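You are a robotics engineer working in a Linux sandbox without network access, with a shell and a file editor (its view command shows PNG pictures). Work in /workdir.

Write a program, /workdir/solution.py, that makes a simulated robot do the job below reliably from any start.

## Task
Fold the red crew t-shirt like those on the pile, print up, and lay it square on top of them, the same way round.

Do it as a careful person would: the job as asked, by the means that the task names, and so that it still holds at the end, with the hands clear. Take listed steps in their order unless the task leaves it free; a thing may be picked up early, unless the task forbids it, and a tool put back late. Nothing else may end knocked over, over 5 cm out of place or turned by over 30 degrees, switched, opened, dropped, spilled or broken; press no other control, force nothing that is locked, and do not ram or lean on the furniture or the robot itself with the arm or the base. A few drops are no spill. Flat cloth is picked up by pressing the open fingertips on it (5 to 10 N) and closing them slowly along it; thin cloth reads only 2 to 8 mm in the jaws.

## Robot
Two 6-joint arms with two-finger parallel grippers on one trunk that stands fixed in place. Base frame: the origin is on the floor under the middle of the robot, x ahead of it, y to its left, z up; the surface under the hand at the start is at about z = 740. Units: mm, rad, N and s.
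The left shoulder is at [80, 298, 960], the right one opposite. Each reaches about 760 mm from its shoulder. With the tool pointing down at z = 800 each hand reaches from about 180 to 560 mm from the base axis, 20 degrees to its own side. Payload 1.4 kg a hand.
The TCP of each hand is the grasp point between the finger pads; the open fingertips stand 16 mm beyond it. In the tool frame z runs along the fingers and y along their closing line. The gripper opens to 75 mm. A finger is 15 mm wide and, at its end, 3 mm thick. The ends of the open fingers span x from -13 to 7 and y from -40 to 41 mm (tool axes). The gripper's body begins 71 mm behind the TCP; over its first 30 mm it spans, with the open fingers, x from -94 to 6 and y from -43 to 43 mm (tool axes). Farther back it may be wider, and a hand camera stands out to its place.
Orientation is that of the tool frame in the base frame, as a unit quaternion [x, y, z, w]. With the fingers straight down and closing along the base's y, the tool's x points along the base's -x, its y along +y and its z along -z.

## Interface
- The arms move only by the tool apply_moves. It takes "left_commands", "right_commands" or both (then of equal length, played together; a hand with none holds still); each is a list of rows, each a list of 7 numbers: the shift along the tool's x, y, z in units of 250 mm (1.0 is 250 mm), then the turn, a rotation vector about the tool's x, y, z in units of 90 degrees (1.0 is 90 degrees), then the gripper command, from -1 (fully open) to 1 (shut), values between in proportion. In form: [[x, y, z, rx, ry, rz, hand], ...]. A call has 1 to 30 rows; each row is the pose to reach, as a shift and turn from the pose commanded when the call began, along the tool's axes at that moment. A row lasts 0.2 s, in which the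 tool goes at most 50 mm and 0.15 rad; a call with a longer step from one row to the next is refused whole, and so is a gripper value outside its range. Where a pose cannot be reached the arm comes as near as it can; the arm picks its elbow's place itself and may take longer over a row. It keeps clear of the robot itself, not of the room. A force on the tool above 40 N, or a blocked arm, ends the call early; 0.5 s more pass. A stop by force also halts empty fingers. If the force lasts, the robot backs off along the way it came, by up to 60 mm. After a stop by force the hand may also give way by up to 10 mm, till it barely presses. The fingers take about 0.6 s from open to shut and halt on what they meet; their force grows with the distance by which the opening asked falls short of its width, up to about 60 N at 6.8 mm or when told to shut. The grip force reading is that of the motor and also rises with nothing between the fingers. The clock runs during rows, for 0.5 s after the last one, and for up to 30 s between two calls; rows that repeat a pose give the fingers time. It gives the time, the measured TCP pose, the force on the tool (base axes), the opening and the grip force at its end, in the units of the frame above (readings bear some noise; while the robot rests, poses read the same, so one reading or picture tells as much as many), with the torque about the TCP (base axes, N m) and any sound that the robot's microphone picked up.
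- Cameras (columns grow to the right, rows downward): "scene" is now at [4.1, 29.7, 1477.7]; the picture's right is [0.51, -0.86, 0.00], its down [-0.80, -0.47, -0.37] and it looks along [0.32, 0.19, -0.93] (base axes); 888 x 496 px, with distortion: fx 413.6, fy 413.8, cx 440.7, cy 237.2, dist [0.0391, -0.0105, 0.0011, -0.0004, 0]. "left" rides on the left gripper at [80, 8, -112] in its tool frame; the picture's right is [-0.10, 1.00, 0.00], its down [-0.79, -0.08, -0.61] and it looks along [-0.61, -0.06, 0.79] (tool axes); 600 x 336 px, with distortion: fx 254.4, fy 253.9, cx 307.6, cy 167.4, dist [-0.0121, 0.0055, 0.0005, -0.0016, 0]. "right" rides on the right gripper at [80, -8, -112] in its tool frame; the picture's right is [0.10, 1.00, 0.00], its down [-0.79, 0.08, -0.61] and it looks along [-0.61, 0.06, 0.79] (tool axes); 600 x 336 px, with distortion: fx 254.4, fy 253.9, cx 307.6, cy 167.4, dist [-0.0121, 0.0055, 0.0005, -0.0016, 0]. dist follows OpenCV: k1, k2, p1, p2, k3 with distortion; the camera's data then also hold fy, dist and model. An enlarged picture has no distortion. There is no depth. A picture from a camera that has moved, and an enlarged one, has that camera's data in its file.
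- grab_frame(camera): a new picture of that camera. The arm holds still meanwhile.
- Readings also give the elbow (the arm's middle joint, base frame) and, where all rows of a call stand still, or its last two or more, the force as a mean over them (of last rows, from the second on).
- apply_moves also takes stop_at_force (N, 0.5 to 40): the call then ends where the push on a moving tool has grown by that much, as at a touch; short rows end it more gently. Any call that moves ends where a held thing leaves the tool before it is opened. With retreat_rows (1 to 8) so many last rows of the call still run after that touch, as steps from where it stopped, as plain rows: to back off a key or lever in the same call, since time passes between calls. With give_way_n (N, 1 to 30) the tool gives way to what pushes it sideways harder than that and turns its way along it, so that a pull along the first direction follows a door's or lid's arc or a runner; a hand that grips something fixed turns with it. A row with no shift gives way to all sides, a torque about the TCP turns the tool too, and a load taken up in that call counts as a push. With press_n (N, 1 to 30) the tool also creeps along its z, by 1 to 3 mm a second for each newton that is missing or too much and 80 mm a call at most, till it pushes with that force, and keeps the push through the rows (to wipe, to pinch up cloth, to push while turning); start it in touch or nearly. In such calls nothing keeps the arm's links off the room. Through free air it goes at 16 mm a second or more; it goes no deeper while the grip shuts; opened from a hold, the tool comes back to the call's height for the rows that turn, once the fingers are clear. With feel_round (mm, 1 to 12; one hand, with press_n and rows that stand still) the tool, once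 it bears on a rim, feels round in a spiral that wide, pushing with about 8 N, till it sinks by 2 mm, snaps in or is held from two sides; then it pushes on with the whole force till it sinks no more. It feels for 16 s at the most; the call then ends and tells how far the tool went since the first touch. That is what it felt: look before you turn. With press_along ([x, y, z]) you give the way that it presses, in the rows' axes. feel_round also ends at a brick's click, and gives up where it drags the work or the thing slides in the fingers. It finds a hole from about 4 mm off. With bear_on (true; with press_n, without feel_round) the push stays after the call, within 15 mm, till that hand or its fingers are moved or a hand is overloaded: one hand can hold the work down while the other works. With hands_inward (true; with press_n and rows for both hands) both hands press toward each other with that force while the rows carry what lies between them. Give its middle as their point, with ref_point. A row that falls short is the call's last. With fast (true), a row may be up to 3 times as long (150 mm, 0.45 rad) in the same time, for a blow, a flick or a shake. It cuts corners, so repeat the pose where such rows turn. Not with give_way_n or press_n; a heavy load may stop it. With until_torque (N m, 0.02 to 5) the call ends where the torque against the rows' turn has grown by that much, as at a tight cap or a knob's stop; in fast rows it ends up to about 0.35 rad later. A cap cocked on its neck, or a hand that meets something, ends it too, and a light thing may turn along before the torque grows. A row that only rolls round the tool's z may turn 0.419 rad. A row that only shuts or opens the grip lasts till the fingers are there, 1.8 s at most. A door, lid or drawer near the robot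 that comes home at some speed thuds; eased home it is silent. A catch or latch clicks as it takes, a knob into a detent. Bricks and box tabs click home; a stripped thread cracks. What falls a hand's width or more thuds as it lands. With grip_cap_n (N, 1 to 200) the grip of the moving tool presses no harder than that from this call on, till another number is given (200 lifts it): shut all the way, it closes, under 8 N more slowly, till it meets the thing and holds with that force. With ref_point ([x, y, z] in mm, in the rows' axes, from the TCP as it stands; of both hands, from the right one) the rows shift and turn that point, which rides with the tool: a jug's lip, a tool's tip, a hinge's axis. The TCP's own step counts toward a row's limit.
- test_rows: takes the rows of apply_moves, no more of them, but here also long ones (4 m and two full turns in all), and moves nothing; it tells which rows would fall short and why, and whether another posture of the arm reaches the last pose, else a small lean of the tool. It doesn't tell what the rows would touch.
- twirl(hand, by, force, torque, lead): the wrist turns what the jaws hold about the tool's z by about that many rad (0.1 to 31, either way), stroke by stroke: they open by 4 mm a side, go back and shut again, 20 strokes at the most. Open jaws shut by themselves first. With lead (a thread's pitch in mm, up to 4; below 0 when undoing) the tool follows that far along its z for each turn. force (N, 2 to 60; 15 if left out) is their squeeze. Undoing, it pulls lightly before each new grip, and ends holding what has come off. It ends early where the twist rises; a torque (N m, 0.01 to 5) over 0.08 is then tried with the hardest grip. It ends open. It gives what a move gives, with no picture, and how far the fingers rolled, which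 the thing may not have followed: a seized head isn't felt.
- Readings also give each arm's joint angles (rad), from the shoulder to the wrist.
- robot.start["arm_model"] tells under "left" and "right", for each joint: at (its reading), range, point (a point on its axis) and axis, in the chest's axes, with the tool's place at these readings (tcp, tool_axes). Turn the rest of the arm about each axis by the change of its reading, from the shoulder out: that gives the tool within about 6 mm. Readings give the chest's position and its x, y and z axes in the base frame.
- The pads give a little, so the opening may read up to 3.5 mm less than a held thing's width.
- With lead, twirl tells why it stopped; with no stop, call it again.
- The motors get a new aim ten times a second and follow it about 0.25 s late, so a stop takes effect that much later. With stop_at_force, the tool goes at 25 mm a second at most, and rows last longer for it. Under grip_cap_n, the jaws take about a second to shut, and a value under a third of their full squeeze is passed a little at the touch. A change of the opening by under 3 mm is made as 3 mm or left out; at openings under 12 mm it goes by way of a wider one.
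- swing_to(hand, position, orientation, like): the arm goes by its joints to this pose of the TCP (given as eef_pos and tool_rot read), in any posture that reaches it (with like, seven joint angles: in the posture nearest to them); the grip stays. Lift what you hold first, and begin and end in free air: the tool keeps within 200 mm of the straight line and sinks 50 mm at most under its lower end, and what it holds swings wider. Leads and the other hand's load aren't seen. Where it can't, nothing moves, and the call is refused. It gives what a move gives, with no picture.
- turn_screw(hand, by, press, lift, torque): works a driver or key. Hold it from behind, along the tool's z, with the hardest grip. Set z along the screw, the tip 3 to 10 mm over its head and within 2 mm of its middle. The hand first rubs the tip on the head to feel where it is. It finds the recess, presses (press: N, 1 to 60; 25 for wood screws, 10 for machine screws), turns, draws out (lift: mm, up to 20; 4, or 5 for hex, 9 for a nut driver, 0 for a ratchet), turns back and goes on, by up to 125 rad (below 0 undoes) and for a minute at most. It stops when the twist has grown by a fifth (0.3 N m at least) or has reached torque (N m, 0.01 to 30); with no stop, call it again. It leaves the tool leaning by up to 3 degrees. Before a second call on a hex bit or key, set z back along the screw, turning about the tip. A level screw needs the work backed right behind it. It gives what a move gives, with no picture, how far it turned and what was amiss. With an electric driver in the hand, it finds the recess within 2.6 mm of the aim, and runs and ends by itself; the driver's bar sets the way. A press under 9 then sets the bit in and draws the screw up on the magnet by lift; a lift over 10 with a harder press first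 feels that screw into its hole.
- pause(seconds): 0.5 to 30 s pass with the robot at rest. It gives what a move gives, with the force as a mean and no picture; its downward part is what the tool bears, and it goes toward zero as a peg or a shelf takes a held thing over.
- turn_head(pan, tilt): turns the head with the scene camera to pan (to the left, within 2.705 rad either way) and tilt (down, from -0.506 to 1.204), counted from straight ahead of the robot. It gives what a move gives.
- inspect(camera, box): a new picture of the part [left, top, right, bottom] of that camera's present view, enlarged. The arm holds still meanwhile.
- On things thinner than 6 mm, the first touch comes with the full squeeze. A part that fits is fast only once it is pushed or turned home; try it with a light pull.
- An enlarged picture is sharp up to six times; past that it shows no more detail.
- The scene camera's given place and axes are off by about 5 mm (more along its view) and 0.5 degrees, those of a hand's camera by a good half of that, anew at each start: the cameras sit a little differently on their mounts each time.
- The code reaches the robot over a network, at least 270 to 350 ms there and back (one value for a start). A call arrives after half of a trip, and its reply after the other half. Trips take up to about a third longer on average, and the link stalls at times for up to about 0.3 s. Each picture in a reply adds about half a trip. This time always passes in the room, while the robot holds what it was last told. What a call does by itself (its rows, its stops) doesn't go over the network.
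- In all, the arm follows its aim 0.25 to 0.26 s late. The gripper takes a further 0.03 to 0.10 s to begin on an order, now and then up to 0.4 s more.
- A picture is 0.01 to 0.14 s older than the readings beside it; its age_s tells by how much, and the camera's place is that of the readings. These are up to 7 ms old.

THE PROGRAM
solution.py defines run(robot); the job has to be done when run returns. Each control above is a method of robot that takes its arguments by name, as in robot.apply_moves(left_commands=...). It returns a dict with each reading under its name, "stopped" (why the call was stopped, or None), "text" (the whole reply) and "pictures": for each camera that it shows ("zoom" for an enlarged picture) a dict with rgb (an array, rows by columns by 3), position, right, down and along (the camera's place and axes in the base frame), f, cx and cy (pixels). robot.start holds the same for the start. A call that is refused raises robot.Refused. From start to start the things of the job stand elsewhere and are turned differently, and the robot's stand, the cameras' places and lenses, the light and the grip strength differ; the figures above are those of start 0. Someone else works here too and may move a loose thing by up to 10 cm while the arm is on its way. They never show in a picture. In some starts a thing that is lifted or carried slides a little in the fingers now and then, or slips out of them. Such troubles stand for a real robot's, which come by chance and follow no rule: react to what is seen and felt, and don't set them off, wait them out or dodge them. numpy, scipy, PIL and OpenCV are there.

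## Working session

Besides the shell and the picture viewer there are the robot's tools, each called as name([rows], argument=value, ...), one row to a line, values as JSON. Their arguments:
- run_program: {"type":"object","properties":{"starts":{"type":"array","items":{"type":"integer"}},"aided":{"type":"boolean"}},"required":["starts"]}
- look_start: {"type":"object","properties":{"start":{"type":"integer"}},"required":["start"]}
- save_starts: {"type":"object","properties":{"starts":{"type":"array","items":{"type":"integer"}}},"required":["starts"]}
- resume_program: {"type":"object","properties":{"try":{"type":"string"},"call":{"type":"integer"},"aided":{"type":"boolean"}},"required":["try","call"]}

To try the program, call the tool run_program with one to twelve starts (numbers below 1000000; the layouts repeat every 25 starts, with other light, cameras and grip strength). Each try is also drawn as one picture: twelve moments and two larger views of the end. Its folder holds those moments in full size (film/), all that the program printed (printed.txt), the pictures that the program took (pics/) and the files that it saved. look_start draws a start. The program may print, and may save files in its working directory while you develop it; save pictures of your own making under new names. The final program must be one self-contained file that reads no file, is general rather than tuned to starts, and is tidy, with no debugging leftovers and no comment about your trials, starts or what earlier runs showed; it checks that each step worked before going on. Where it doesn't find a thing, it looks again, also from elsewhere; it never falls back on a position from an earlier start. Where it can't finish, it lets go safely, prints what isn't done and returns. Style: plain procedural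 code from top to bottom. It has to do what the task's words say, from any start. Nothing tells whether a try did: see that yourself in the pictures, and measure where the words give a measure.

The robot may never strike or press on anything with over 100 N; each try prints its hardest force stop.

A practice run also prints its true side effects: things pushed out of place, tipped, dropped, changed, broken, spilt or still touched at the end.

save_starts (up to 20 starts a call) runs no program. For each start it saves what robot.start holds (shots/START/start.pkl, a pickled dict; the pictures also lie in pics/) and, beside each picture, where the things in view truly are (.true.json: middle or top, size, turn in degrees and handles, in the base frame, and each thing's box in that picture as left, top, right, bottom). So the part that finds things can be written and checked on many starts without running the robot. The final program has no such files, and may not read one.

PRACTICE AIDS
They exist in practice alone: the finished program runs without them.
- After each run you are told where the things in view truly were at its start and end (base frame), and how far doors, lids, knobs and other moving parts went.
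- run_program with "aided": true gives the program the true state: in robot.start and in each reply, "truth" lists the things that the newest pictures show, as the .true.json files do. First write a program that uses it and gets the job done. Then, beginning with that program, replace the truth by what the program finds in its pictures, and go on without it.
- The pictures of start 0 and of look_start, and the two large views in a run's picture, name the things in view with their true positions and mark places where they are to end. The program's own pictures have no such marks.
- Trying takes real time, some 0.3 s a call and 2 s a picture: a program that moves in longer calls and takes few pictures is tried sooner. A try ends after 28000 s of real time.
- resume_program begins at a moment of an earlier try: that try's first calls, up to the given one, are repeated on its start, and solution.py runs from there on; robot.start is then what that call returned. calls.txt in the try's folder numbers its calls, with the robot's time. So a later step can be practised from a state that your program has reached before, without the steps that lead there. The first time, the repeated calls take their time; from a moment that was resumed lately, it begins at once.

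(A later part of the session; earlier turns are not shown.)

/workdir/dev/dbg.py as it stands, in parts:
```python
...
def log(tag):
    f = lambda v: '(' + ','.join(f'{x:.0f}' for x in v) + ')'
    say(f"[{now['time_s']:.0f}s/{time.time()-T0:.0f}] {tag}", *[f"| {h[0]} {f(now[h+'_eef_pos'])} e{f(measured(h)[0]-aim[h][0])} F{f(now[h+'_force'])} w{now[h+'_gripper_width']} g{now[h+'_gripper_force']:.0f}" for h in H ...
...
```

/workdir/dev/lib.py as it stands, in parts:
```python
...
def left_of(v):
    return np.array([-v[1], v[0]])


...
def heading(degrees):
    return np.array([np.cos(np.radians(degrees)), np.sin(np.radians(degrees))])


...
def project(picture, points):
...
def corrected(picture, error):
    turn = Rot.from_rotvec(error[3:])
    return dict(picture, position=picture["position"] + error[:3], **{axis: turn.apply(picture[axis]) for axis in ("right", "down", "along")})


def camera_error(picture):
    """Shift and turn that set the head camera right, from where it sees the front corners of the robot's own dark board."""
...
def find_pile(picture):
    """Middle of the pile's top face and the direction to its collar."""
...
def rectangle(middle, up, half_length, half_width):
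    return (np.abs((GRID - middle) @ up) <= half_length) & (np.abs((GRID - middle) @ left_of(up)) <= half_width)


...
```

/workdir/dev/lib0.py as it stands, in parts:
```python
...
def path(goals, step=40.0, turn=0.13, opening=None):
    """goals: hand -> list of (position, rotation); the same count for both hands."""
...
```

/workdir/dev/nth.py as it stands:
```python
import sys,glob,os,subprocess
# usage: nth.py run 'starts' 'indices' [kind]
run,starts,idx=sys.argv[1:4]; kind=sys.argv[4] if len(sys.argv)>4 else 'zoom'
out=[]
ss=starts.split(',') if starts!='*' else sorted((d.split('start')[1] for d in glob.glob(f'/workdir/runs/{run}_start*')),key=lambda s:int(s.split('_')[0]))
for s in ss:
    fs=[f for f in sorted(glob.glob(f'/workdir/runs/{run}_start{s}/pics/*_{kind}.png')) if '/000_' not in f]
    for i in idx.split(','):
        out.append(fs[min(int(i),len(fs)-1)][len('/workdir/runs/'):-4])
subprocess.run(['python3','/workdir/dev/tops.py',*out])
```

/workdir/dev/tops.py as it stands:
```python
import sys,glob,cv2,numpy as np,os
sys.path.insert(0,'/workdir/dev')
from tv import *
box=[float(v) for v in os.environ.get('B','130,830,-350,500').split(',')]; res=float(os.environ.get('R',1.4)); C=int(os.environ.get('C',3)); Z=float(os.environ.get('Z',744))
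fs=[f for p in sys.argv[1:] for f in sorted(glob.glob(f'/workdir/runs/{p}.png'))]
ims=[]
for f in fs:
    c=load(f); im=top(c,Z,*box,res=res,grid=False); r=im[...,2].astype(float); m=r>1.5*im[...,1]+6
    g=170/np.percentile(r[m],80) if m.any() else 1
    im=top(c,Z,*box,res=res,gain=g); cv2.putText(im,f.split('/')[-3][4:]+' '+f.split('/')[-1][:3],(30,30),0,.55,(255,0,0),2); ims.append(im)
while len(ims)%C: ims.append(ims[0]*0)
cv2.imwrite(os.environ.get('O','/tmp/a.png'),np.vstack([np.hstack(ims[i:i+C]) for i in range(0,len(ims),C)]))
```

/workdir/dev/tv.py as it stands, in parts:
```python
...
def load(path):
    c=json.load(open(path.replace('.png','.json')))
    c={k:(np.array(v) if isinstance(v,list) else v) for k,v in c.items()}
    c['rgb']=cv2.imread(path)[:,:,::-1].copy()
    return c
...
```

```bash
cd /workdir; cat > dev/brief.sh <<'E'
#!/bin/bash
# brief.sh RUN [starts]
r=$1; shift
for d in $(ls -d /workdir/runs/${r}_start* | sort -V); do s=${d##*start}; [ $# -gt 0 ] && [[ ! " $* " =~ " $s " ]] && continue
echo -n "$s: "; grep -E "closed|squeezed|AGAIN|EXTRA|released|Fail|Error|NOTE" $d/log.txt | sed -E 's/\[([0-9]+)s[^]]*\] (closed|squeezed) \| l [^F]*F\([^,]*,[^,]*,([^)]*)\) w([0-9.]+) g([0-9-]+) \| r [^F]*F\([^,]*,[^,]*,([^)]*)\) w([0-9.]+) g([0-9-]+)/\2@\1 \4(\3N,g\5) \7(\6N,g\8)/; s/closed//; s/.*released.*/|/' | cut -c1-150 | tr '\n' ' '; echo; done
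E
chmod +x dev/brief.sh; dev/brief.sh 010;  C=4 R=2 B=150,800,-200,560 python3 dev/nth.py 010 '*' 1; cp /tmp/a.png /tmp/b.png; python3 - <<'E'
import glob,subprocess,os
out=[]
for s in range(12):
    fs=sorted(glob.glob(f'/workdir/runs/010_start{s}/pics/*_zoom.png')); k=3 if 'AGAIN' in open(f'/workdir/runs/010_start{s}/log.txt').read() else 2
    out.append(fs[k][len('/workdir/runs/'):-4])
subprocess.run(['python3','/workdir/dev/tops.py',*out],env=dict(os.environ,C='4',R='1.8',B='200,700,-150,560'))
E
```

```text
0: @17 4.2(7N,g60) 2.3(8N,g60) | @47 1.6(7N,g60) 1.8(5N,g60) | @93 3.4(10N,g59) 5.5(7N,g57) | 
1: @15 3.6(8N,g59) 2.9(8N,g58) | AGAIN @42 2.6(6N,g58) 2.9(9N,g58) | @69 2.4(8N,g58) 2.2(7N,g58) | @118 8.6(9N,g9) 6.7(8N,g15) squeezed@119 8.6(9N,g10) 6.7(8N,g15)    EXTRA None {'the left forearm leant on something, up to 4 N': ''} | 
2: @15 2.6(8N,g59) 2.3(8N,g59) | @44 1.8(7N,g59) 3.2(7N,g60) | @91 6.6(9N,g47) 7.4(10N,g12) squeezed@92 6.6(9N,g47) 7.4(9N,g12)    EXTRA None {'left hand out of reach, approached as far as the arm can': "row 1 (row 1: the arm would meet the robot's body; short by 1.0 mm and 0.1    EXTRA None {'left hand out of reach, approached as far as the arm can': "row 1 (row 1: the arm would meet the robot's body; short by 4.0 mm and 0.1 |    EXTRA None {'left hand out of reach, approached as far as the arm can': "row 1 (row 1: the arm would meet the robot's body; short by 2.0 mm and 0.1 
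3: @18 4.1(7N,g16) 3.6(7N,g15) squeezed@19 4.1(8N,g16) 3.6(7N,g15) | @49 2.4(6N,g44) 2.7(9N,g30) | @96 7.0(8N,g35) 6.2(10N,g35) | 
4: @19 5.0(9N,g9) 3.2(6N,g18) squeezed@20 5.0(9N,g9) 3.2(7N,g18) | AGAIN @48 2.7(8N,g58) 3.1(5N,g58) | @81 3.6(7N,g19) 3.1(7N,g45) squeezed@82 3.6(8N,g19) 3.1(6N,g44) | @130 6.3(10N,g25) 4.9(9N,g58) squeezed@131 6.3(9N,g25) 4.9(9N,g58) | 
5: @18 3.2(6N,g56) 4.0(6N,g14) squeezed@20 3.2(7N,g56) 4.0(7N,g14) | AGAIN @52 3.0(7N,g55) 2.0(9N,g56) | @82 3.5(7N,g42) 2.2(6N,g48) | @131 6.2(8N,g29) 4.5(6N,g56) squeezed@132 6.2(9N,g29) 4.5(7N,g56) | 
6: @14 2.8(8N,g50) 2.4(7N,g50) | @47 5.6(9N,g6) 3.6(8N,g40) squeezed@48 5.6(9N,g6) 3.6(8N,g39) | @96 5.6(8N,g49) 7.2(8N,g18) squeezed@97 5.6(9N,g49) 7.2(8N,g18) | 
7: @16 3.4(8N,g58) 3.4(3N,g45) | @46 3.9(11N,g48) 1.7(8N,g59) | @93 5.0(8N,g51) 3.6(8N,g59) | 
8: @15 4.4(6N,g54) 2.2(7N,g42) | @43 2.4(8N,g54) 3.2(7N,g54) | @88 4.4(9N,g54) 6.8(9N,g47) | 
9: @17 3.6(7N,g51) 2.6(8N,g51) | AGAIN @50 2.0(8N,g51) 2.6(6N,g50) | @79 2.3(7N,g50) 1.7(7N,g49) |     raise Failed("a place to pinch is out of reach") <run_path>.Failed: a place to pinch is out of reach 
10: @16 2.4(9N,g54) 2.4(6N,g54) | @48 2.7(12N,g54) 2.0(9N,g42) |    EXTRA None {'left hand out of reach, approached as far as the arm can': 'row 13 (row 13: the arm would meet the other arm; short by 14.0 mm and 0.0    EXTRA None {'the left forearm leant on something, up to 14 N': ''}    EXTRA None {'left hand out of reach, approached as far as the arm can': 'row 1 (row 1: the arm would meet the other arm; short by 5.0 mm and 0.017  @94 60.5(6N,g0) 59.8(16N,g0)    EXTRA None {'the left forearm leant on something, up to 14 N': ''} squeezed@100 4.8(10N,g16) 3.1(6N,g54)    EXTRA None {'left hand out of reach, approached as far as the arm can': 'row 1 (row 1: the arm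 would meet the other arm; short by 6.0 mm and 0.035     EXTRA None {'right hand out of reach, approached as far as the arm can': 'row 1 (row 1: the arm would meet the other arm; short by 9.0 mm and 0.14     EXTRA None {'right hand out of reach, approached as far as the arm can': 'row 1 (row 1: the arm would meet the other arm; short by 43.0 mm and 0.07    EXTRA None {'right hand out of reach, approached as far as the arm can': 'row 1 (row 1: the arm would meet the other arm; short by 22.0 mm and 0.08    EXTRA None {'left hand out of reach, approached as far as the arm can': 'row 1 (row 1: the arm would meet the other arm; short by 4.0 mm and 0.017     EXTRA stopped in row 1 (left hand): the arm was blocked (arm near the other arm); the commanded pose is now the measured one {'left hand out of rea |    EXTRA stopped in row 2 (left hand): the arm was blocked (arm near the other arm); the commanded pose is now the measured one {'left hand out of rea    EXTRA None {'right hand out of reach, approached as far as the arm can': 'row 7 (row 7: the arm would meet the other arm; short by 18.0 mm and 0.03    EXTRA None {'right hand out of reach, approached as far as the arm can': 'row 1 (row 1: the arm would meet the other arm; short by 22.0 mm and 0.12 
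11: @16 3.8(7N,g59) 3.5(8N,g59) | @46 2.3(9N,g59) 2.1(8N,g59) | @89 4.9(10N,g58) 4.9(8N,g54) | 
```

View /tmp/b.png

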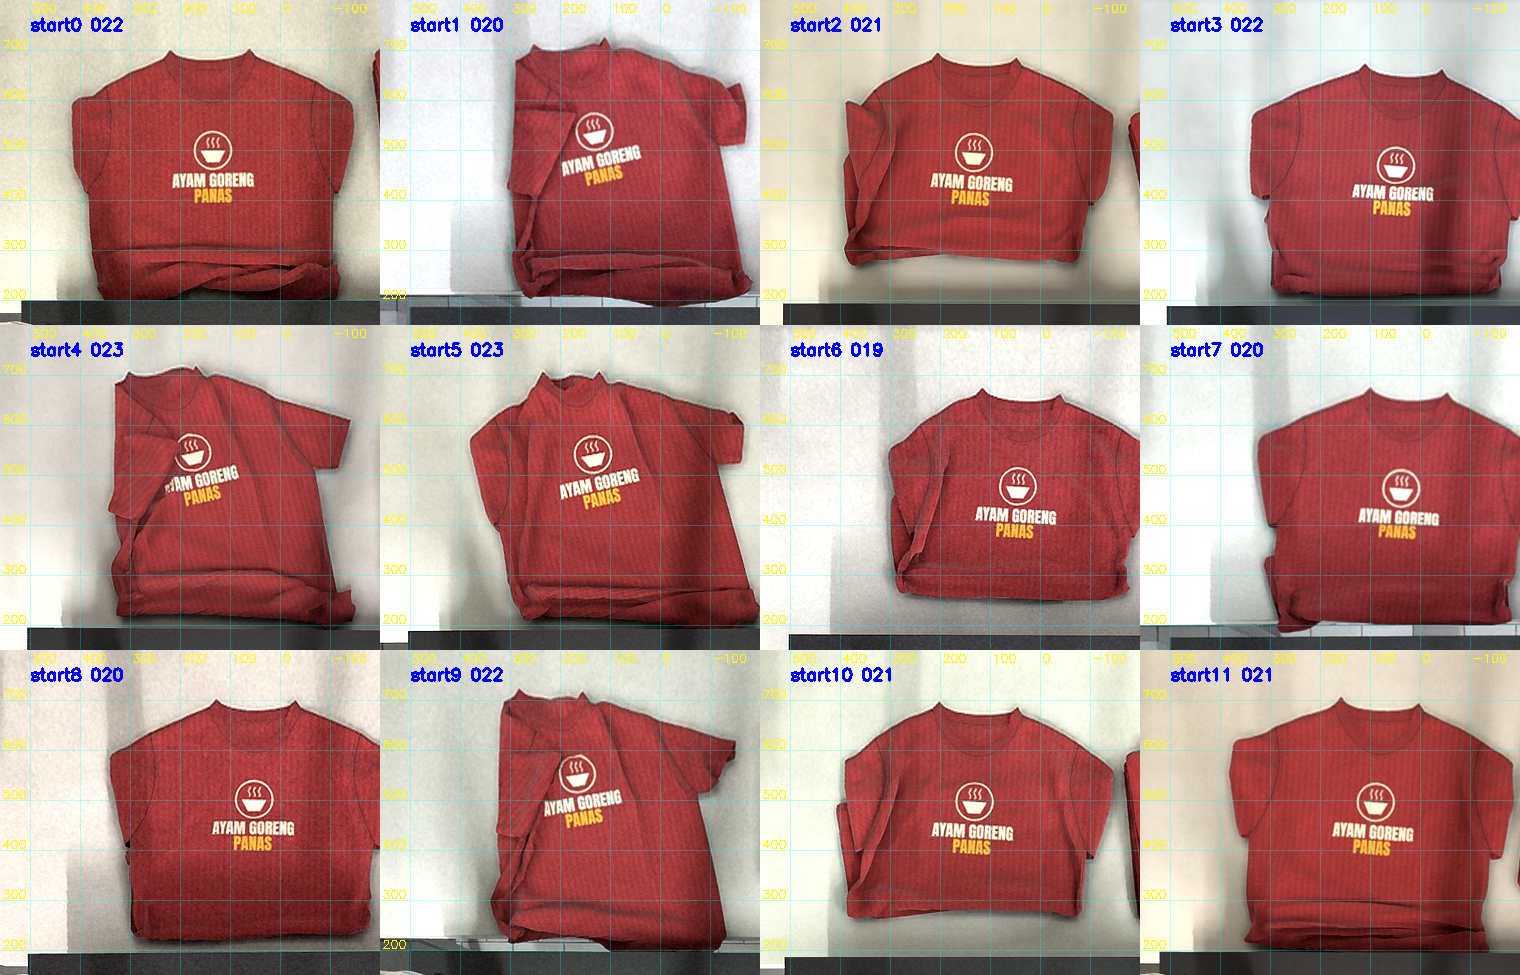

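View /tmp/a.png

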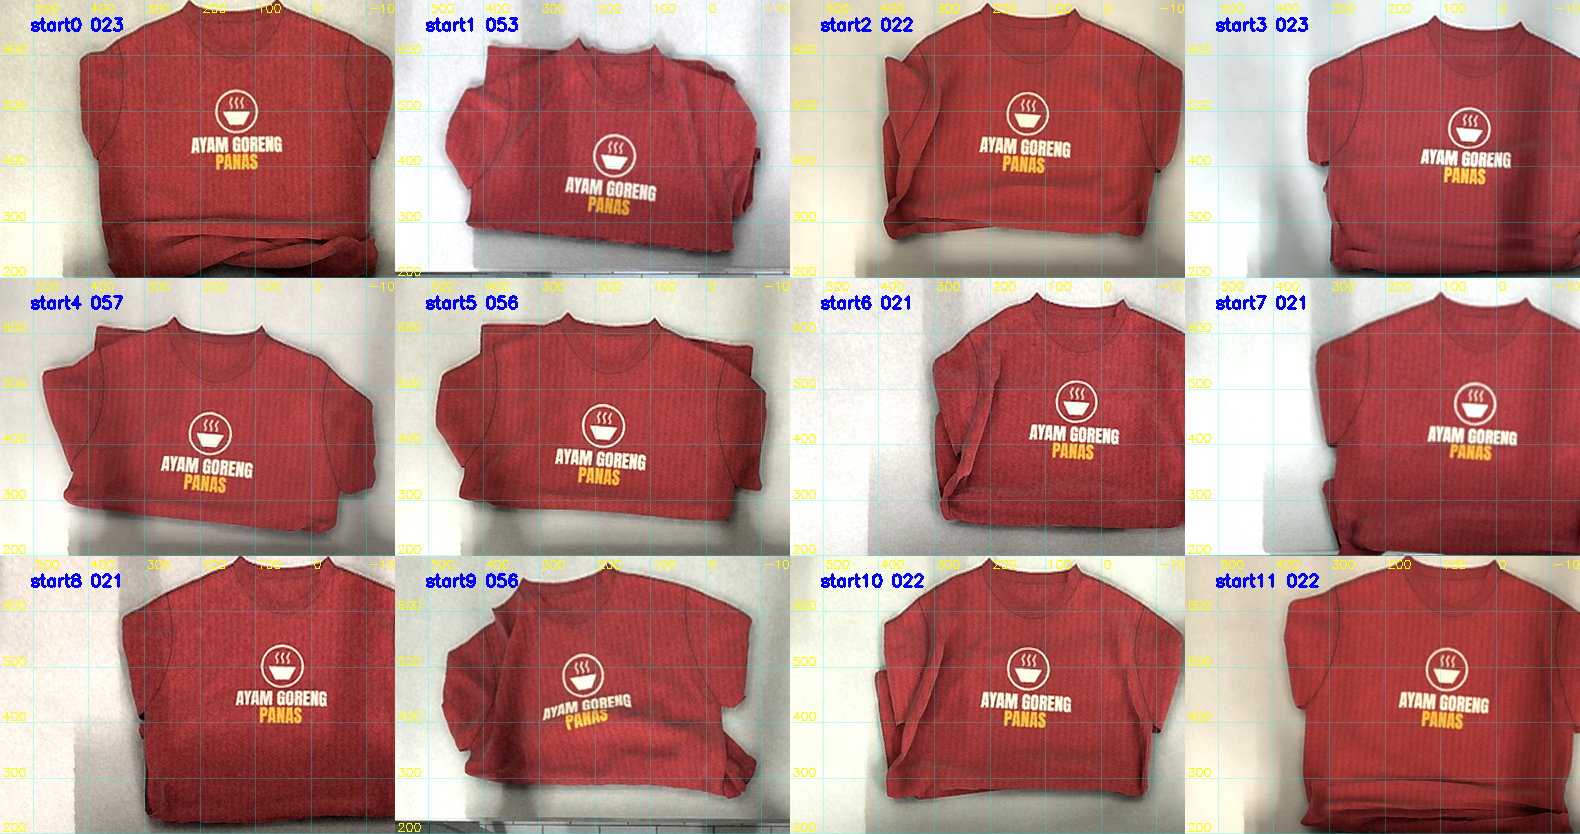

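```bash
cd /workdir; C=4 R=1.8 B=200,700,-150,560 python3 dev/nth.py 010 '*' 4; cp /tmp/a.png /tmp/b.png; cat > dev/fin.py <<'E'
"""final bundle in the pile's own frame, from the picture taken before the pile is pushed back"""
import sys,glob,re,os,cv2,numpy as np
sys.path.insert(0,'/workdir/dev')
from tv import load
import lib as S
S.say=lambda *a:None
run=sys.argv[1]; ss=sys.argv[2].split(','); k=int(sys.argv[3]) if len(sys.argv)>3 else -2; kp=int(sys.argv[4]) if len(sys.argv)>4 else k-1
res=float(os.environ.get('R',1.2)); C=int(os.environ.get('C',4)); ims=[]
for s in ss:
    d=f'/workdir/runs/{run}_start{s}'; err=S.camera_error(load(sorted(glob.glob(d+'/pics/*_scene.png'))[1]))
    fs=sorted(glob.glob(d+'/pics/*_zoom.png')); m=re.findall(r'TARGET (\S+) (\S+) (\S+)',open(d+'/log.txt').read()) if os.path.exists(d+'/log.txt') else []
    if m: c0,up=np.array([float(m[-1][0]),float(m[-1][1])]),S.heading(float(m[-1][2]))
    else: p=S.find_pile(S.corrected(load(fs[kp]),err)); c0,up=p[0]+14.5*p[1],p[1]
    c=S.corrected(load(fs[k]),err)
    A,L=np.meshgrid(np.arange(240,-240,-res),np.arange(220,-220,-res),indexing='ij')
    P=np.dstack([c0+A[...,None]*up+L[...,None]*S.left_of(up),A*0+790]); uv=S.project(c,P).astype(np.float32)
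    im=cv2.remap(c['rgb'],uv[...,0],uv[...,1],cv2.INTER_CUBIC)[:,:,::-1]; r=im[...,2].astype(float); mk=r>1.5*im[...,1]+6
    im=np.clip(im*(190/np.percentile(r[mk],80)),0,255).astype(np.uint8).copy(); o=im.copy()
    px=lambda a,l:(int((220-l)/res),int((240-a)/res))
    for g,col in ((0,(255,255,0)),(25,(0,160,0)),(-25,(0,255,0))): cv2.rectangle(o,px(186+g,143+g),px(-186-g,-143-g),col,1)
    im=cv2.addWeighted(im,.55,o,.45,0); cv2.putText(im,s,(4,18),0,.6,(255,0,0),2); ims.append(im)
while len(ims)%C: ims.append(ims[0]*0)
cv2.imwrite('/tmp/a.png',np.vstack([np.hstack(ims[i:i+C]) for i in range(0,len(ims),C)]))
E
R=1.4 C=5 python3 dev/fin.py 010 0,1,2,3,4,5,6,7,8,11; for s in 0 1 2 3 4 5 6 7 8 9 10 11; do echo -n "$s "; grep '^panel' runs/010_start$s/log.txt | sed 's/\.0//g' | cut -c1-200; done
```

```text
0 panel (([442.2 , 186.85]), ([ 1.  , -09])) waist [170, 167, 166] top [117, 164, 179, 188, 201, 170, 8] sides [(220, 244), (235, 248), (260, 179)]
1 panel (([427.44, 174.33]), ([ 0.99, -0.11])) waist [156, 155, 155] top [173, 177, 190, 185, 186, 187, 111] sides [(251, 232), (287, 255), (297, 251)]
2 panel (([427.28, 1652]), ([ 1.  , -09])) waist [160, 160, 164] top [172, 169, 180, 173, 180, 161, 0] sides [(241, 233), (251, 188), (276, 217)]
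3 panel (([425.83, 179.14]), ([ 0.99, -0.12])) waist [164, 160, 154] top [157, 166, 194, 181, 196, 177, 58] sides [(246, 249), (260, 255), (294, 226)]
4 panel (([421.44, 188.8 ]), ([ 1.  , -08])) waist [158, 160, 162] top [175, 174, 198, 179, 196, 167, 126] sides [(252, 240), (264, 269), (306, 247)]
5 panel (([436.72, 189.34]), ([ 1.  , -08])) waist [160, 155, 156] top [168, 173, 195, 179, 195, 170, 163] sides [(250, 245), (281, 288), (300, 226)]
6 panel (([435.34, 159.23]), ([ 0.99, -0.14])) waist [166, 165, 167] top [158, 165, 189, 175, 185, 162, 38] sides [(235, 239), (252, 246), (282, 200)]
7 panel (([459.74, 172.84]), ([ 1. , -0.1])) waist [196, 181, 187] top [91, 141, 172, 155, 171, 146, 109] sides [(242, 230), (279, 285), (281, 239)]
8 panel (([429.53, 170.84]), ([ 0.99, -0.1 ])) waist [164, 162, 162] top [164, 171, 188, 176, 190, 172, 26] sides [(252, 240), (269, 268), (309, 213)]
9 panel (([493.34, 233.31]), ([0.99, 0.17])) waist [189, 212, 242] top [74, 116, 173, 158, 173, 145, 111] sides [(238, 233), (256, 242), (239, 304)]
10 panel (([495.48,  85.24]), ([ 0.89, -0.46])) waist [289, 200, 166] top [123, 158, 178, 178, 172, 22, 0] sides [(241, 209), (335, 146), (320, 137)]
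11 panel (([4277, 180.83]), ([ 1.  , -08])) waist [163, 163, 160] top [160, 165, 194, 181, 195, 169, 27] sides [(249, 246), (265, 276), (306, 204)]
```

View /tmp/b.png

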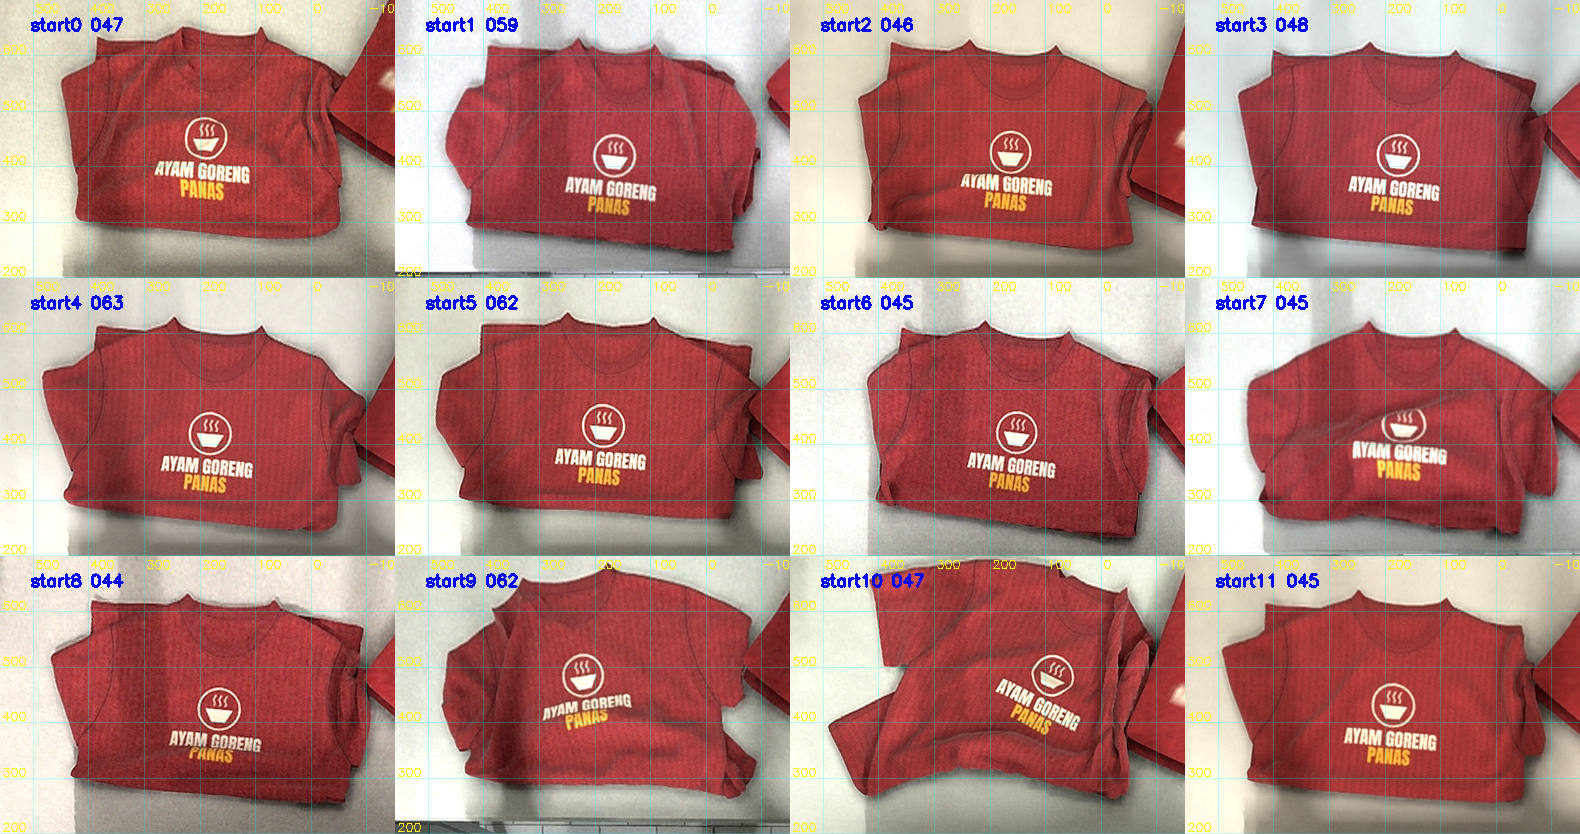

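View /tmp/a.png

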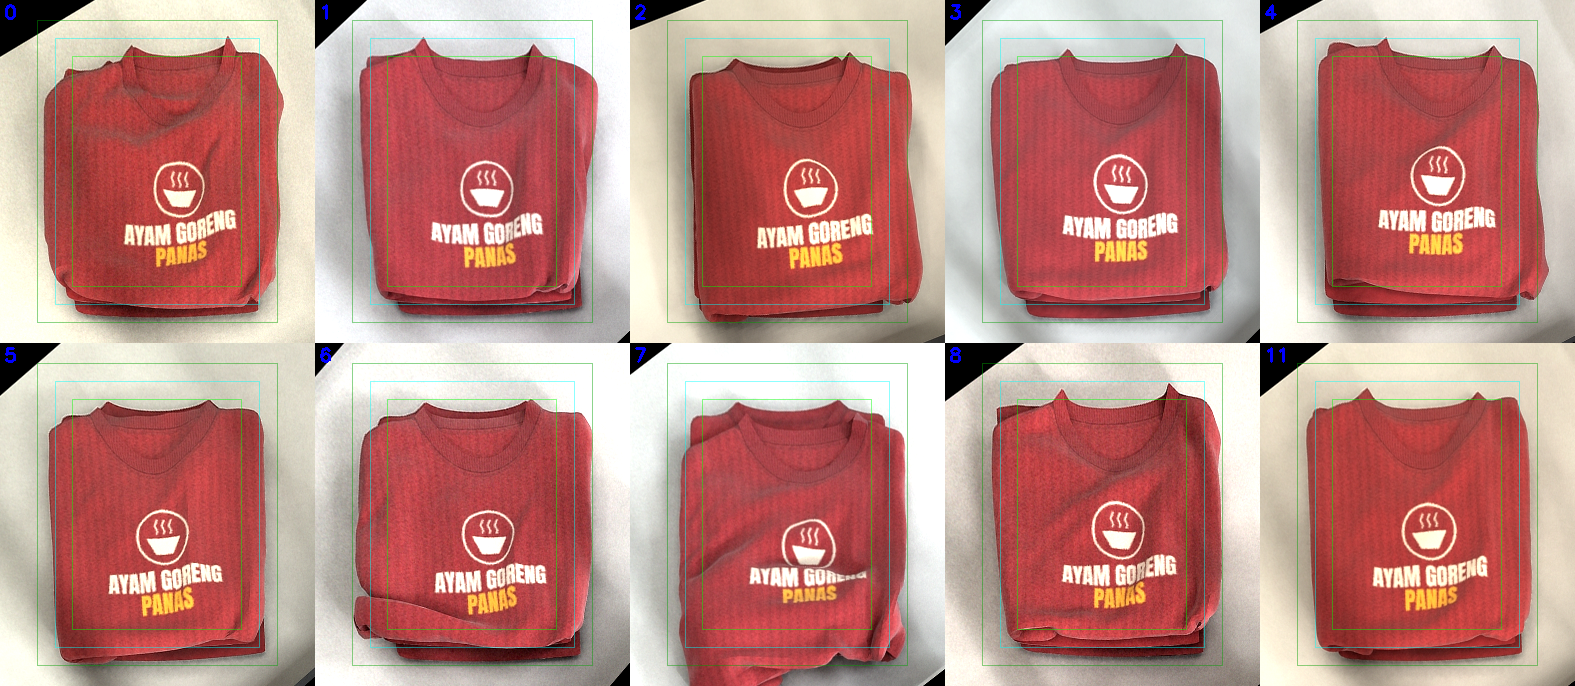

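```bash
cd /workdir; for s in 0 3 7 8 9 10 11; do echo == $s; grep -E "own_corners|^pinch" runs/010_start$s/log.txt | sed -E 's/.*own_corners: //; s/\.0//g' | uniq | sed -n '2,10p' | cut -c1-130; done; head -50 dev/e3.py | cut -c1-200; grep -n "def \|hem" dev/e2.py dev/e4.py | cut -c1-160
```

```text
== 0
pinch {'left': (([331., 369.]), 9, (9, 0)), 'right': (([429., -76.]), 9, (9, 0))}
[[645, 325, 948], [682, -112, 1122], [677, -107, 919], [717, 343, 959]], neck: [703, 157, 828]}
[[340, 303, 742], [209, -110, 742], [514, -93, 741], [527, 335, 741]], neck: [666, 138, 742]}
pinch {'left': (([326., 356.]), 90, (90, 0)), 'right': (([329., -85.]), 90, (90, 0))}
[[696, 374, 789], [685, -72, 792], [711, -93, 878], [759, 363, 889]], neck: [763, 151, 768]}
[[609, 373, 742], [537, -89, 742], [471, -86, 743], [519, 370, 745]], neck: [616, 148, 747]}
[[609, 373, 742], [532, -65, 754], [493, -22, 753], [519, 370, 745]], neck: [621, 153, 744]}
pinch {'left': (([285.,  62.]), -20, (-20, 0)), 'right': (([566.,  37.]), 15, (15, 30))}
[[616, -369, 968], [623, -332, 1203], [508, -290, 1115], [580, -257, 842]], neck: [672, -282, 1210]}
== 3
pinch {'left': (([294., 224.]), 6, (6, 0)), 'right': (([ 383., -225.]), 6, (6, 0))}
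[[640, 250, 982], [643, -136, 943], [662, -161, 954], [689, 290, 945]], neck: [702, 49, 840]}
[[368, 311, 743], [393, -141, 742], [492, -170, 741], [530, 283, 741]], neck: [650, 37, 742]}
pinch {'left': (([326., 285.]), 87, (87, 0)), 'right': (([ 305., -153.]), 87, (87, 0))}
[[742, 403, 825], [665, -57, 803], [705, -89, 916], [758, 395, 927]], neck: [732, 157, 807]}
[[602, 394, 743], [551, -72, 748], [454, -64, 741], [514, 408, 745]], neck: [600, 154, 744]}
[[602, 394, 743], [549, -70, 749], [459, -45, 741], [514, 408, 745]], neck: [600, 154, 744]}
pinch {'left': (([276.,  58.]), -20, (-20, 0)), 'right': (([545.,  26.]), 13, (13, 26))}
[[581, -434, 949], [547, -427, 1227], [439, -328, 1117], [491, -378, 843]], neck: [587, -409, 1212]}
== 7
pinch {'left': (([336., 205.]), 1, (1, 0)), 'right': (([ 393., -251.]), 1, (1, 0))}
[[652, 311, 980], [713, -157, 944], [702, -177, 958], [725, 272, 932]], neck: [731, 32, 836]}
[[337, 319, 743], [416, -159, 741], [514, -159, 741], [541, 279, 741]], neck: [663, 30, 742]}
pinch {'left': (([345., 300.]), 86, (86, 0)), 'right': (([ 313., -163.]), 86, (86, 0))}
[[755, 382, 1108], [716, 35, 866], [692, -65, 899], [737, 387, 901]], neck: [756, 144, 782]}
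[[317, 426, 757], [495, 42, 750], [431, -48, 741], [476, 399, 741]], neck: [609, 159, 742]}
[[317, 426, 757], [496, 42, 750], [433, -46, 741], [476, 399, 741]], neck: [609, 159, 742]}
pinch {'left': (([280.,  52.]), -20, (-20, 0)), 'right': (([556.,  25.]), 14, (14, 26))}
[[363, -276, 845], [346, -357, 1081], [404, -393, 1114], [482, -328, 827]], neck: [523, -457, 1180]}
== 8
pinch {'left': (([280., 183.]), 5, (5, 0)), 'right': (([ 352., -276.]), 5, (5, 0))}
[[693, 312, 937], [664, -160, 930], [719, -159, 929], [740, 273, 925]], neck: [750, 49, 817]}
[[374, 300, 742], [438, -161, 745], [518, -163, 741], [534, 282, 741]], neck: [670, 54, 742]}
pinch {'left': (([340., 288.]), 89, (89, 0)), 'right': (([ 332., -151.]), 89, (89, 0))}
[[791, 385, 785], [709, -70, 780], [729, -99, 898], [781, 411, 903]], neck: [780, 151, 791]}
[[607, 393, 752], [560, -90, 744], [446, -104, 741], [501, 424, 741]], neck: [594, 149, 747]}
[[607, 393, 752], [558, -88, 743], [458, -66, 744], [501, 424, 741]], neck: [595, 150, 747]}
pinch {'left': (([274.,  48.]), -20, (-20, 0)), 'right': (([546.,  20.]), 14, (14, 24))}
[[616, -418, 948], [546, -465, 1211], [399, -393, 1100], [512, -342, 828]], neck: [572, -413, 1197]}
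== 9
pinch {'left': (([389., 391.]), -1, (-1, 0)), 'right': (([421., -63.]), -1, (-1, 0))}
[[649, 291, 974], [695, -131, 1153], [676, -66, 741], [758, 335, 928]], neck: [705, 295, 760]}
[[301, 265, 743], [218, -107, 628], [571, -113, 741], [577, 291, 753]], neck: [686, 214, 743]}
pinch {'left': (([293., 334.]), 10, (10, 0)), 'right': (([367., -84.]), 10, (10, 0))}
[[666, 316, 909], [630, -148, 948], [712, -155, 929], [705, 303, 963]], neck: [724, 126, 830]}
[[460, 289, 744], [400, -154, 741], [488, -127, 741], [501, 299, 741]], neck: [652, 112, 742]}
pinch {'left': (([316., 317.]), 91, (91, 0)), 'right': (([ 326., -137.]), 91, (91, 0))}
[[730, 285, 800], [746, -100, 1028], [729, -68, 818], [739, 399, 896]], neck: [776, 231, 752]}
[[580, 295, 742], [318, -77, 742], [569, -32, 742], [443, 424, 741]], neck: [644, 261, 742]}
== 10
pinch {'left': (([402., 368.]), -1, (-1, 0)), 'right': (([436., -79.]), -1, (-1, 0))}
[[645, 401, 882], [670, -74, 848], [697, -90, 941], [703, 324, 944]], neck: [724, 131, 825]}
[[488, 406, 742], [537, -79, 741], [514, -86, 741], [514, 322, 741]], neck: [674, 124, 742]}
pinch {'left': (([355., 370.]), 86, (86, 0)), 'right': (([327., -66.]), 86, (86, 0))}
[[793, 447, 1032], [680, 36, 806], [733, -107, 902], [740, 361, 766]], neck: [720, 33, 742]}
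[[396, 492, 742], [543, 27, 742], [420, -119, 741], [659, 386, 750]], neck: [650, 23, 744]}
[[396, 492, 742], [543, 27, 742], [463, -59, 741], [659, 386, 750]], neck: [653, 25, 742]}
pinch {'left': (([302.,  30.]), -20, (-20, 0)), 'right': (([420., -31.]), -7, (-7, 0))}
[[395, 489, 742], [543, 27, 742], [463, -58, 741], [659, 386, 750]], neck: [653, 25, 742]}
== 11
pinch {'left': (([332., 328.]), 4, (4, 0)), 'right': (([ 407., -122.]), 4, (4, 0))}
[[680, 296, 977], [671, -148, 1146], [696, -99, 939], [738, 325, 932]], neck: [760, 93, 830]}
[[349, 262, 741], [188, -135, 741], [497, -123, 741], [537, 316, 741]], neck: [666, 79, 742]}
pinch {'left': (([345., 322.]), 86, (86, 0)), 'right': (([ 312., -116.]), 86, (86, 0))}
[[718, 399, 804], [654, -33, 803], [685, -85, 904], [762, 405, 905]], neck: [730, 158, 790]}
[[593, 403, 742], [539, -56, 742], [420, -76, 741], [500, 434, 741]], neck: [600, 164, 742]}
[[593, 403, 742], [533, -52, 744], [434, -43, 741], [500, 434, 741]], neck: [600, 164, 742]}
pinch {'left': (([276.,  55.]), -20, (-20, 0)), 'right': (([546.,  32.]), 15, (15, 26))}
[[571, -465, 928], [530, -439, 1192], [425, -399, 1089], [475, -398, 813]], neck: [566, -449, 1179]}

HALF = 140.0

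def pile_edge(pile):
    return max((pile[0] + a * 190 * pile[1] + 150 * left_of(pile[1]))[1] for a in (-1, 1))

def shake_top(robot, pile, shirt, mark):
    emblem, up = mark
    points = GRID[morph(shirt, cv2.MORPH_OPEN, 10)]
    spots, local = {}, {}
    for h in HANDS:
        out = SIDE[h] * left_of(up)
        corner = points[np.argmax(points @ (out - 0.5 * up))]
        inner = corner + 28 * up - 60 * out
        spot = inner + (run_length(shirt, inner, out) - 20) * out
        spots[h] = spot, angle_of(up)
        local[h] = (spot - emblem) @ up, (spot - emblem) @ left_of(up)
    pinch(robot, spots, opening=56)
    middle = max(pile_edge(pile) + 270, 0)
    drop = 185 - np.mean([local[h][0] for h in HANDS])
    ways = {}
    for h in HANDS:
        y = middle + local[h][1] - np.mean([local[k][1] for k in HANDS]) - SIDE[h] * 8
        more = 185 - local[h][0] - drop
        z = TABLE + more
        far = 700 - 0.5 * max(middle - 60, 0)
        ways[h] = [(aim[h][0][0] + 30, aim[h][0][1], TABLE + 120, 0), (560, y, z + drop - 60, 0), (far - 40, y, z + drop + 70, 0), (far, y, z + drop + 50, 0)]
        ways[h] += [(far - 20, y, z + drop - 10, 0), (far - 170, y, z + drop - 90, 0), (290, y, z + max(drop - 300, 90), 0), (max(650 - drop - more + 20, 215), y, TABLE + 35, 0)]
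    carry(robot, {h: w[:4] for h, w in ways.items()})
    snap(robot)
    carry(robot, {h: w[4:] for h, w in ways.items()})
    let_go(robot, HANDS)
    park(robot)

def hang_by_shoulders(robot, pile, shirt, mark):
    emblem, up = mark
    spots = {}
    for h in HANDS:
        chest = emblem + SIDE[h] * HALF * left_of(up)
        top = run_length(shirt, chest, up)
        say('shoulder', h, top)
        spots[h] = chest + (top - 22) * up, angle_of(up)
    pinch(robot, spots)
    middle = max(pile_edge(pile) + 300, 30)
    ways = {}
    for h in HANDS:
        y = middle + SIDE[h] * (HALF - 8)
        ways[h] = [(aim[h][0][0] - 30, aim[h][0][1], TABLE + 130, 0), (450, y, 1200, 0), (360, y, 1470, 0), (290, y, 1470, 0), (320, y, 1400, 0), (480, y, 1290, 0), (660, y, 1130, 0)]
    carry(robot, {h: w[:4] for h, w in ways.items()})
    snap(robot)
dev/e2.py:3:def run(robot):
dev/e4.py:5:def pile_edge(pile):
dev/e4.py:8:def outline(mask):
dev/e4.py:12:def hem_corners(shirt, emblem, up):
dev/e4.py:29:def find_collar(shirt, down):
dev/e4.py:30:    """The point between the neck's tips, the way from there to the hem, and the misfit of the shoulder line."""
dev/e4.py:46:def lay_face_down(robot, pile, shirt, mark):
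dev/e4.py:48:    corners = hem_corners(shirt, emblem, up)
dev/e4.py:80:def within_reach(hand, x, y, z):
dev/e4.py:84:def fold_in(robot, shirt, neck, down, stations):
dev/e4.py:105:def take_shoulders(robot, shirt, neck, down):
dev/e4.py:116:def half_fold(robot, pile, shirt, neck, down):
dev/e4.py:120:    def go(way, step=35):
dev/e4.py:142:        fold_hem(robot, shirt, middle)
dev/e4.py:152:def fold_hem(robot, shirt, middle):
dev/e4.py:168:def onto_pile(robot, pile, shirt, mark):
dev/e4.py:186:def run(robot):
```

```bash
cd /workdir; C=4 R=1.9 B=150,740,-250,480 python3 dev/nth.py 010 1,4,5,9 2; grep -h "EXTRA" runs/010_start2/log.txt | cut -c1-220; grep -A9 '^panel' runs/010_start2/log.txt | tail -2 | cut -c1-200; grep -B3 -m1 EXTRA runs/010_start2/log.txt | cut -c1-200; for s in 0 3 11 4; do tail -4 runs/010_start$s/log.txt | grep -oE "^\[[0-9]+s/[0-9]+\]" | tail -1; done; nproc; uptime
```

```text
   EXTRA None {'left hand out of reach, approached as far as the arm can': "row 1 (row 1: the arm would meet the robot's body; short by 1.0 mm and 0.105 rad)"}
   EXTRA None {'left hand out of reach, approached as far as the arm can': "row 1 (row 1: the arm would meet the robot's body; short by 4.0 mm and 0.122 rad)"}
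   EXTRA None {'left hand out of reach, approached as far as the arm can': "row 1 (row 1: the arm would meet the robot's body; short by 2.0 mm and 0.14 rad)"}
[102s/2206] carry | l (288,-265,1266) e(21,5,-20) F(7,-7,3) w6.4 g45 | r (510,-383,1290) e(-14,3,-1) F(-4,2,-2) w7.2 g10
   truth {centre: [397, -338, 1121], corners: [[581, -409, 1086], [570, -382, 1239], [269, -262, 1263], [251, -326, 1276]], top_z: 1311, own_corners: [[539, -418, 929], [513, -390, 1206], [413, -381, 
   truth {centre: [427, -242, 791], corners: [[560, -404, 793], [625, -150, 797], [317, -53, 784], [248, -310, 792]], top_z: 834, own_corners: [[583, -240, 781], [524, -366, 781], [492, -250, 791], [4
   truth {centre: [474, -232, 769], yaw: -111}
   truth {centre: [470, -227, 749], yaw: -111}
   EXTRA None {'left hand out of reach, approached as far as the arm can': "row 1 (row 1: the arm would meet the robot's body; short by 1.0 mm and 0.105 rad)"}
[142s/2830]
[148s/3164]
[134s/3026]
[179s/3324]
2
 13:01:00 up  4:39,  0 users,  load average: 0.10, 0.03, 0.01
```

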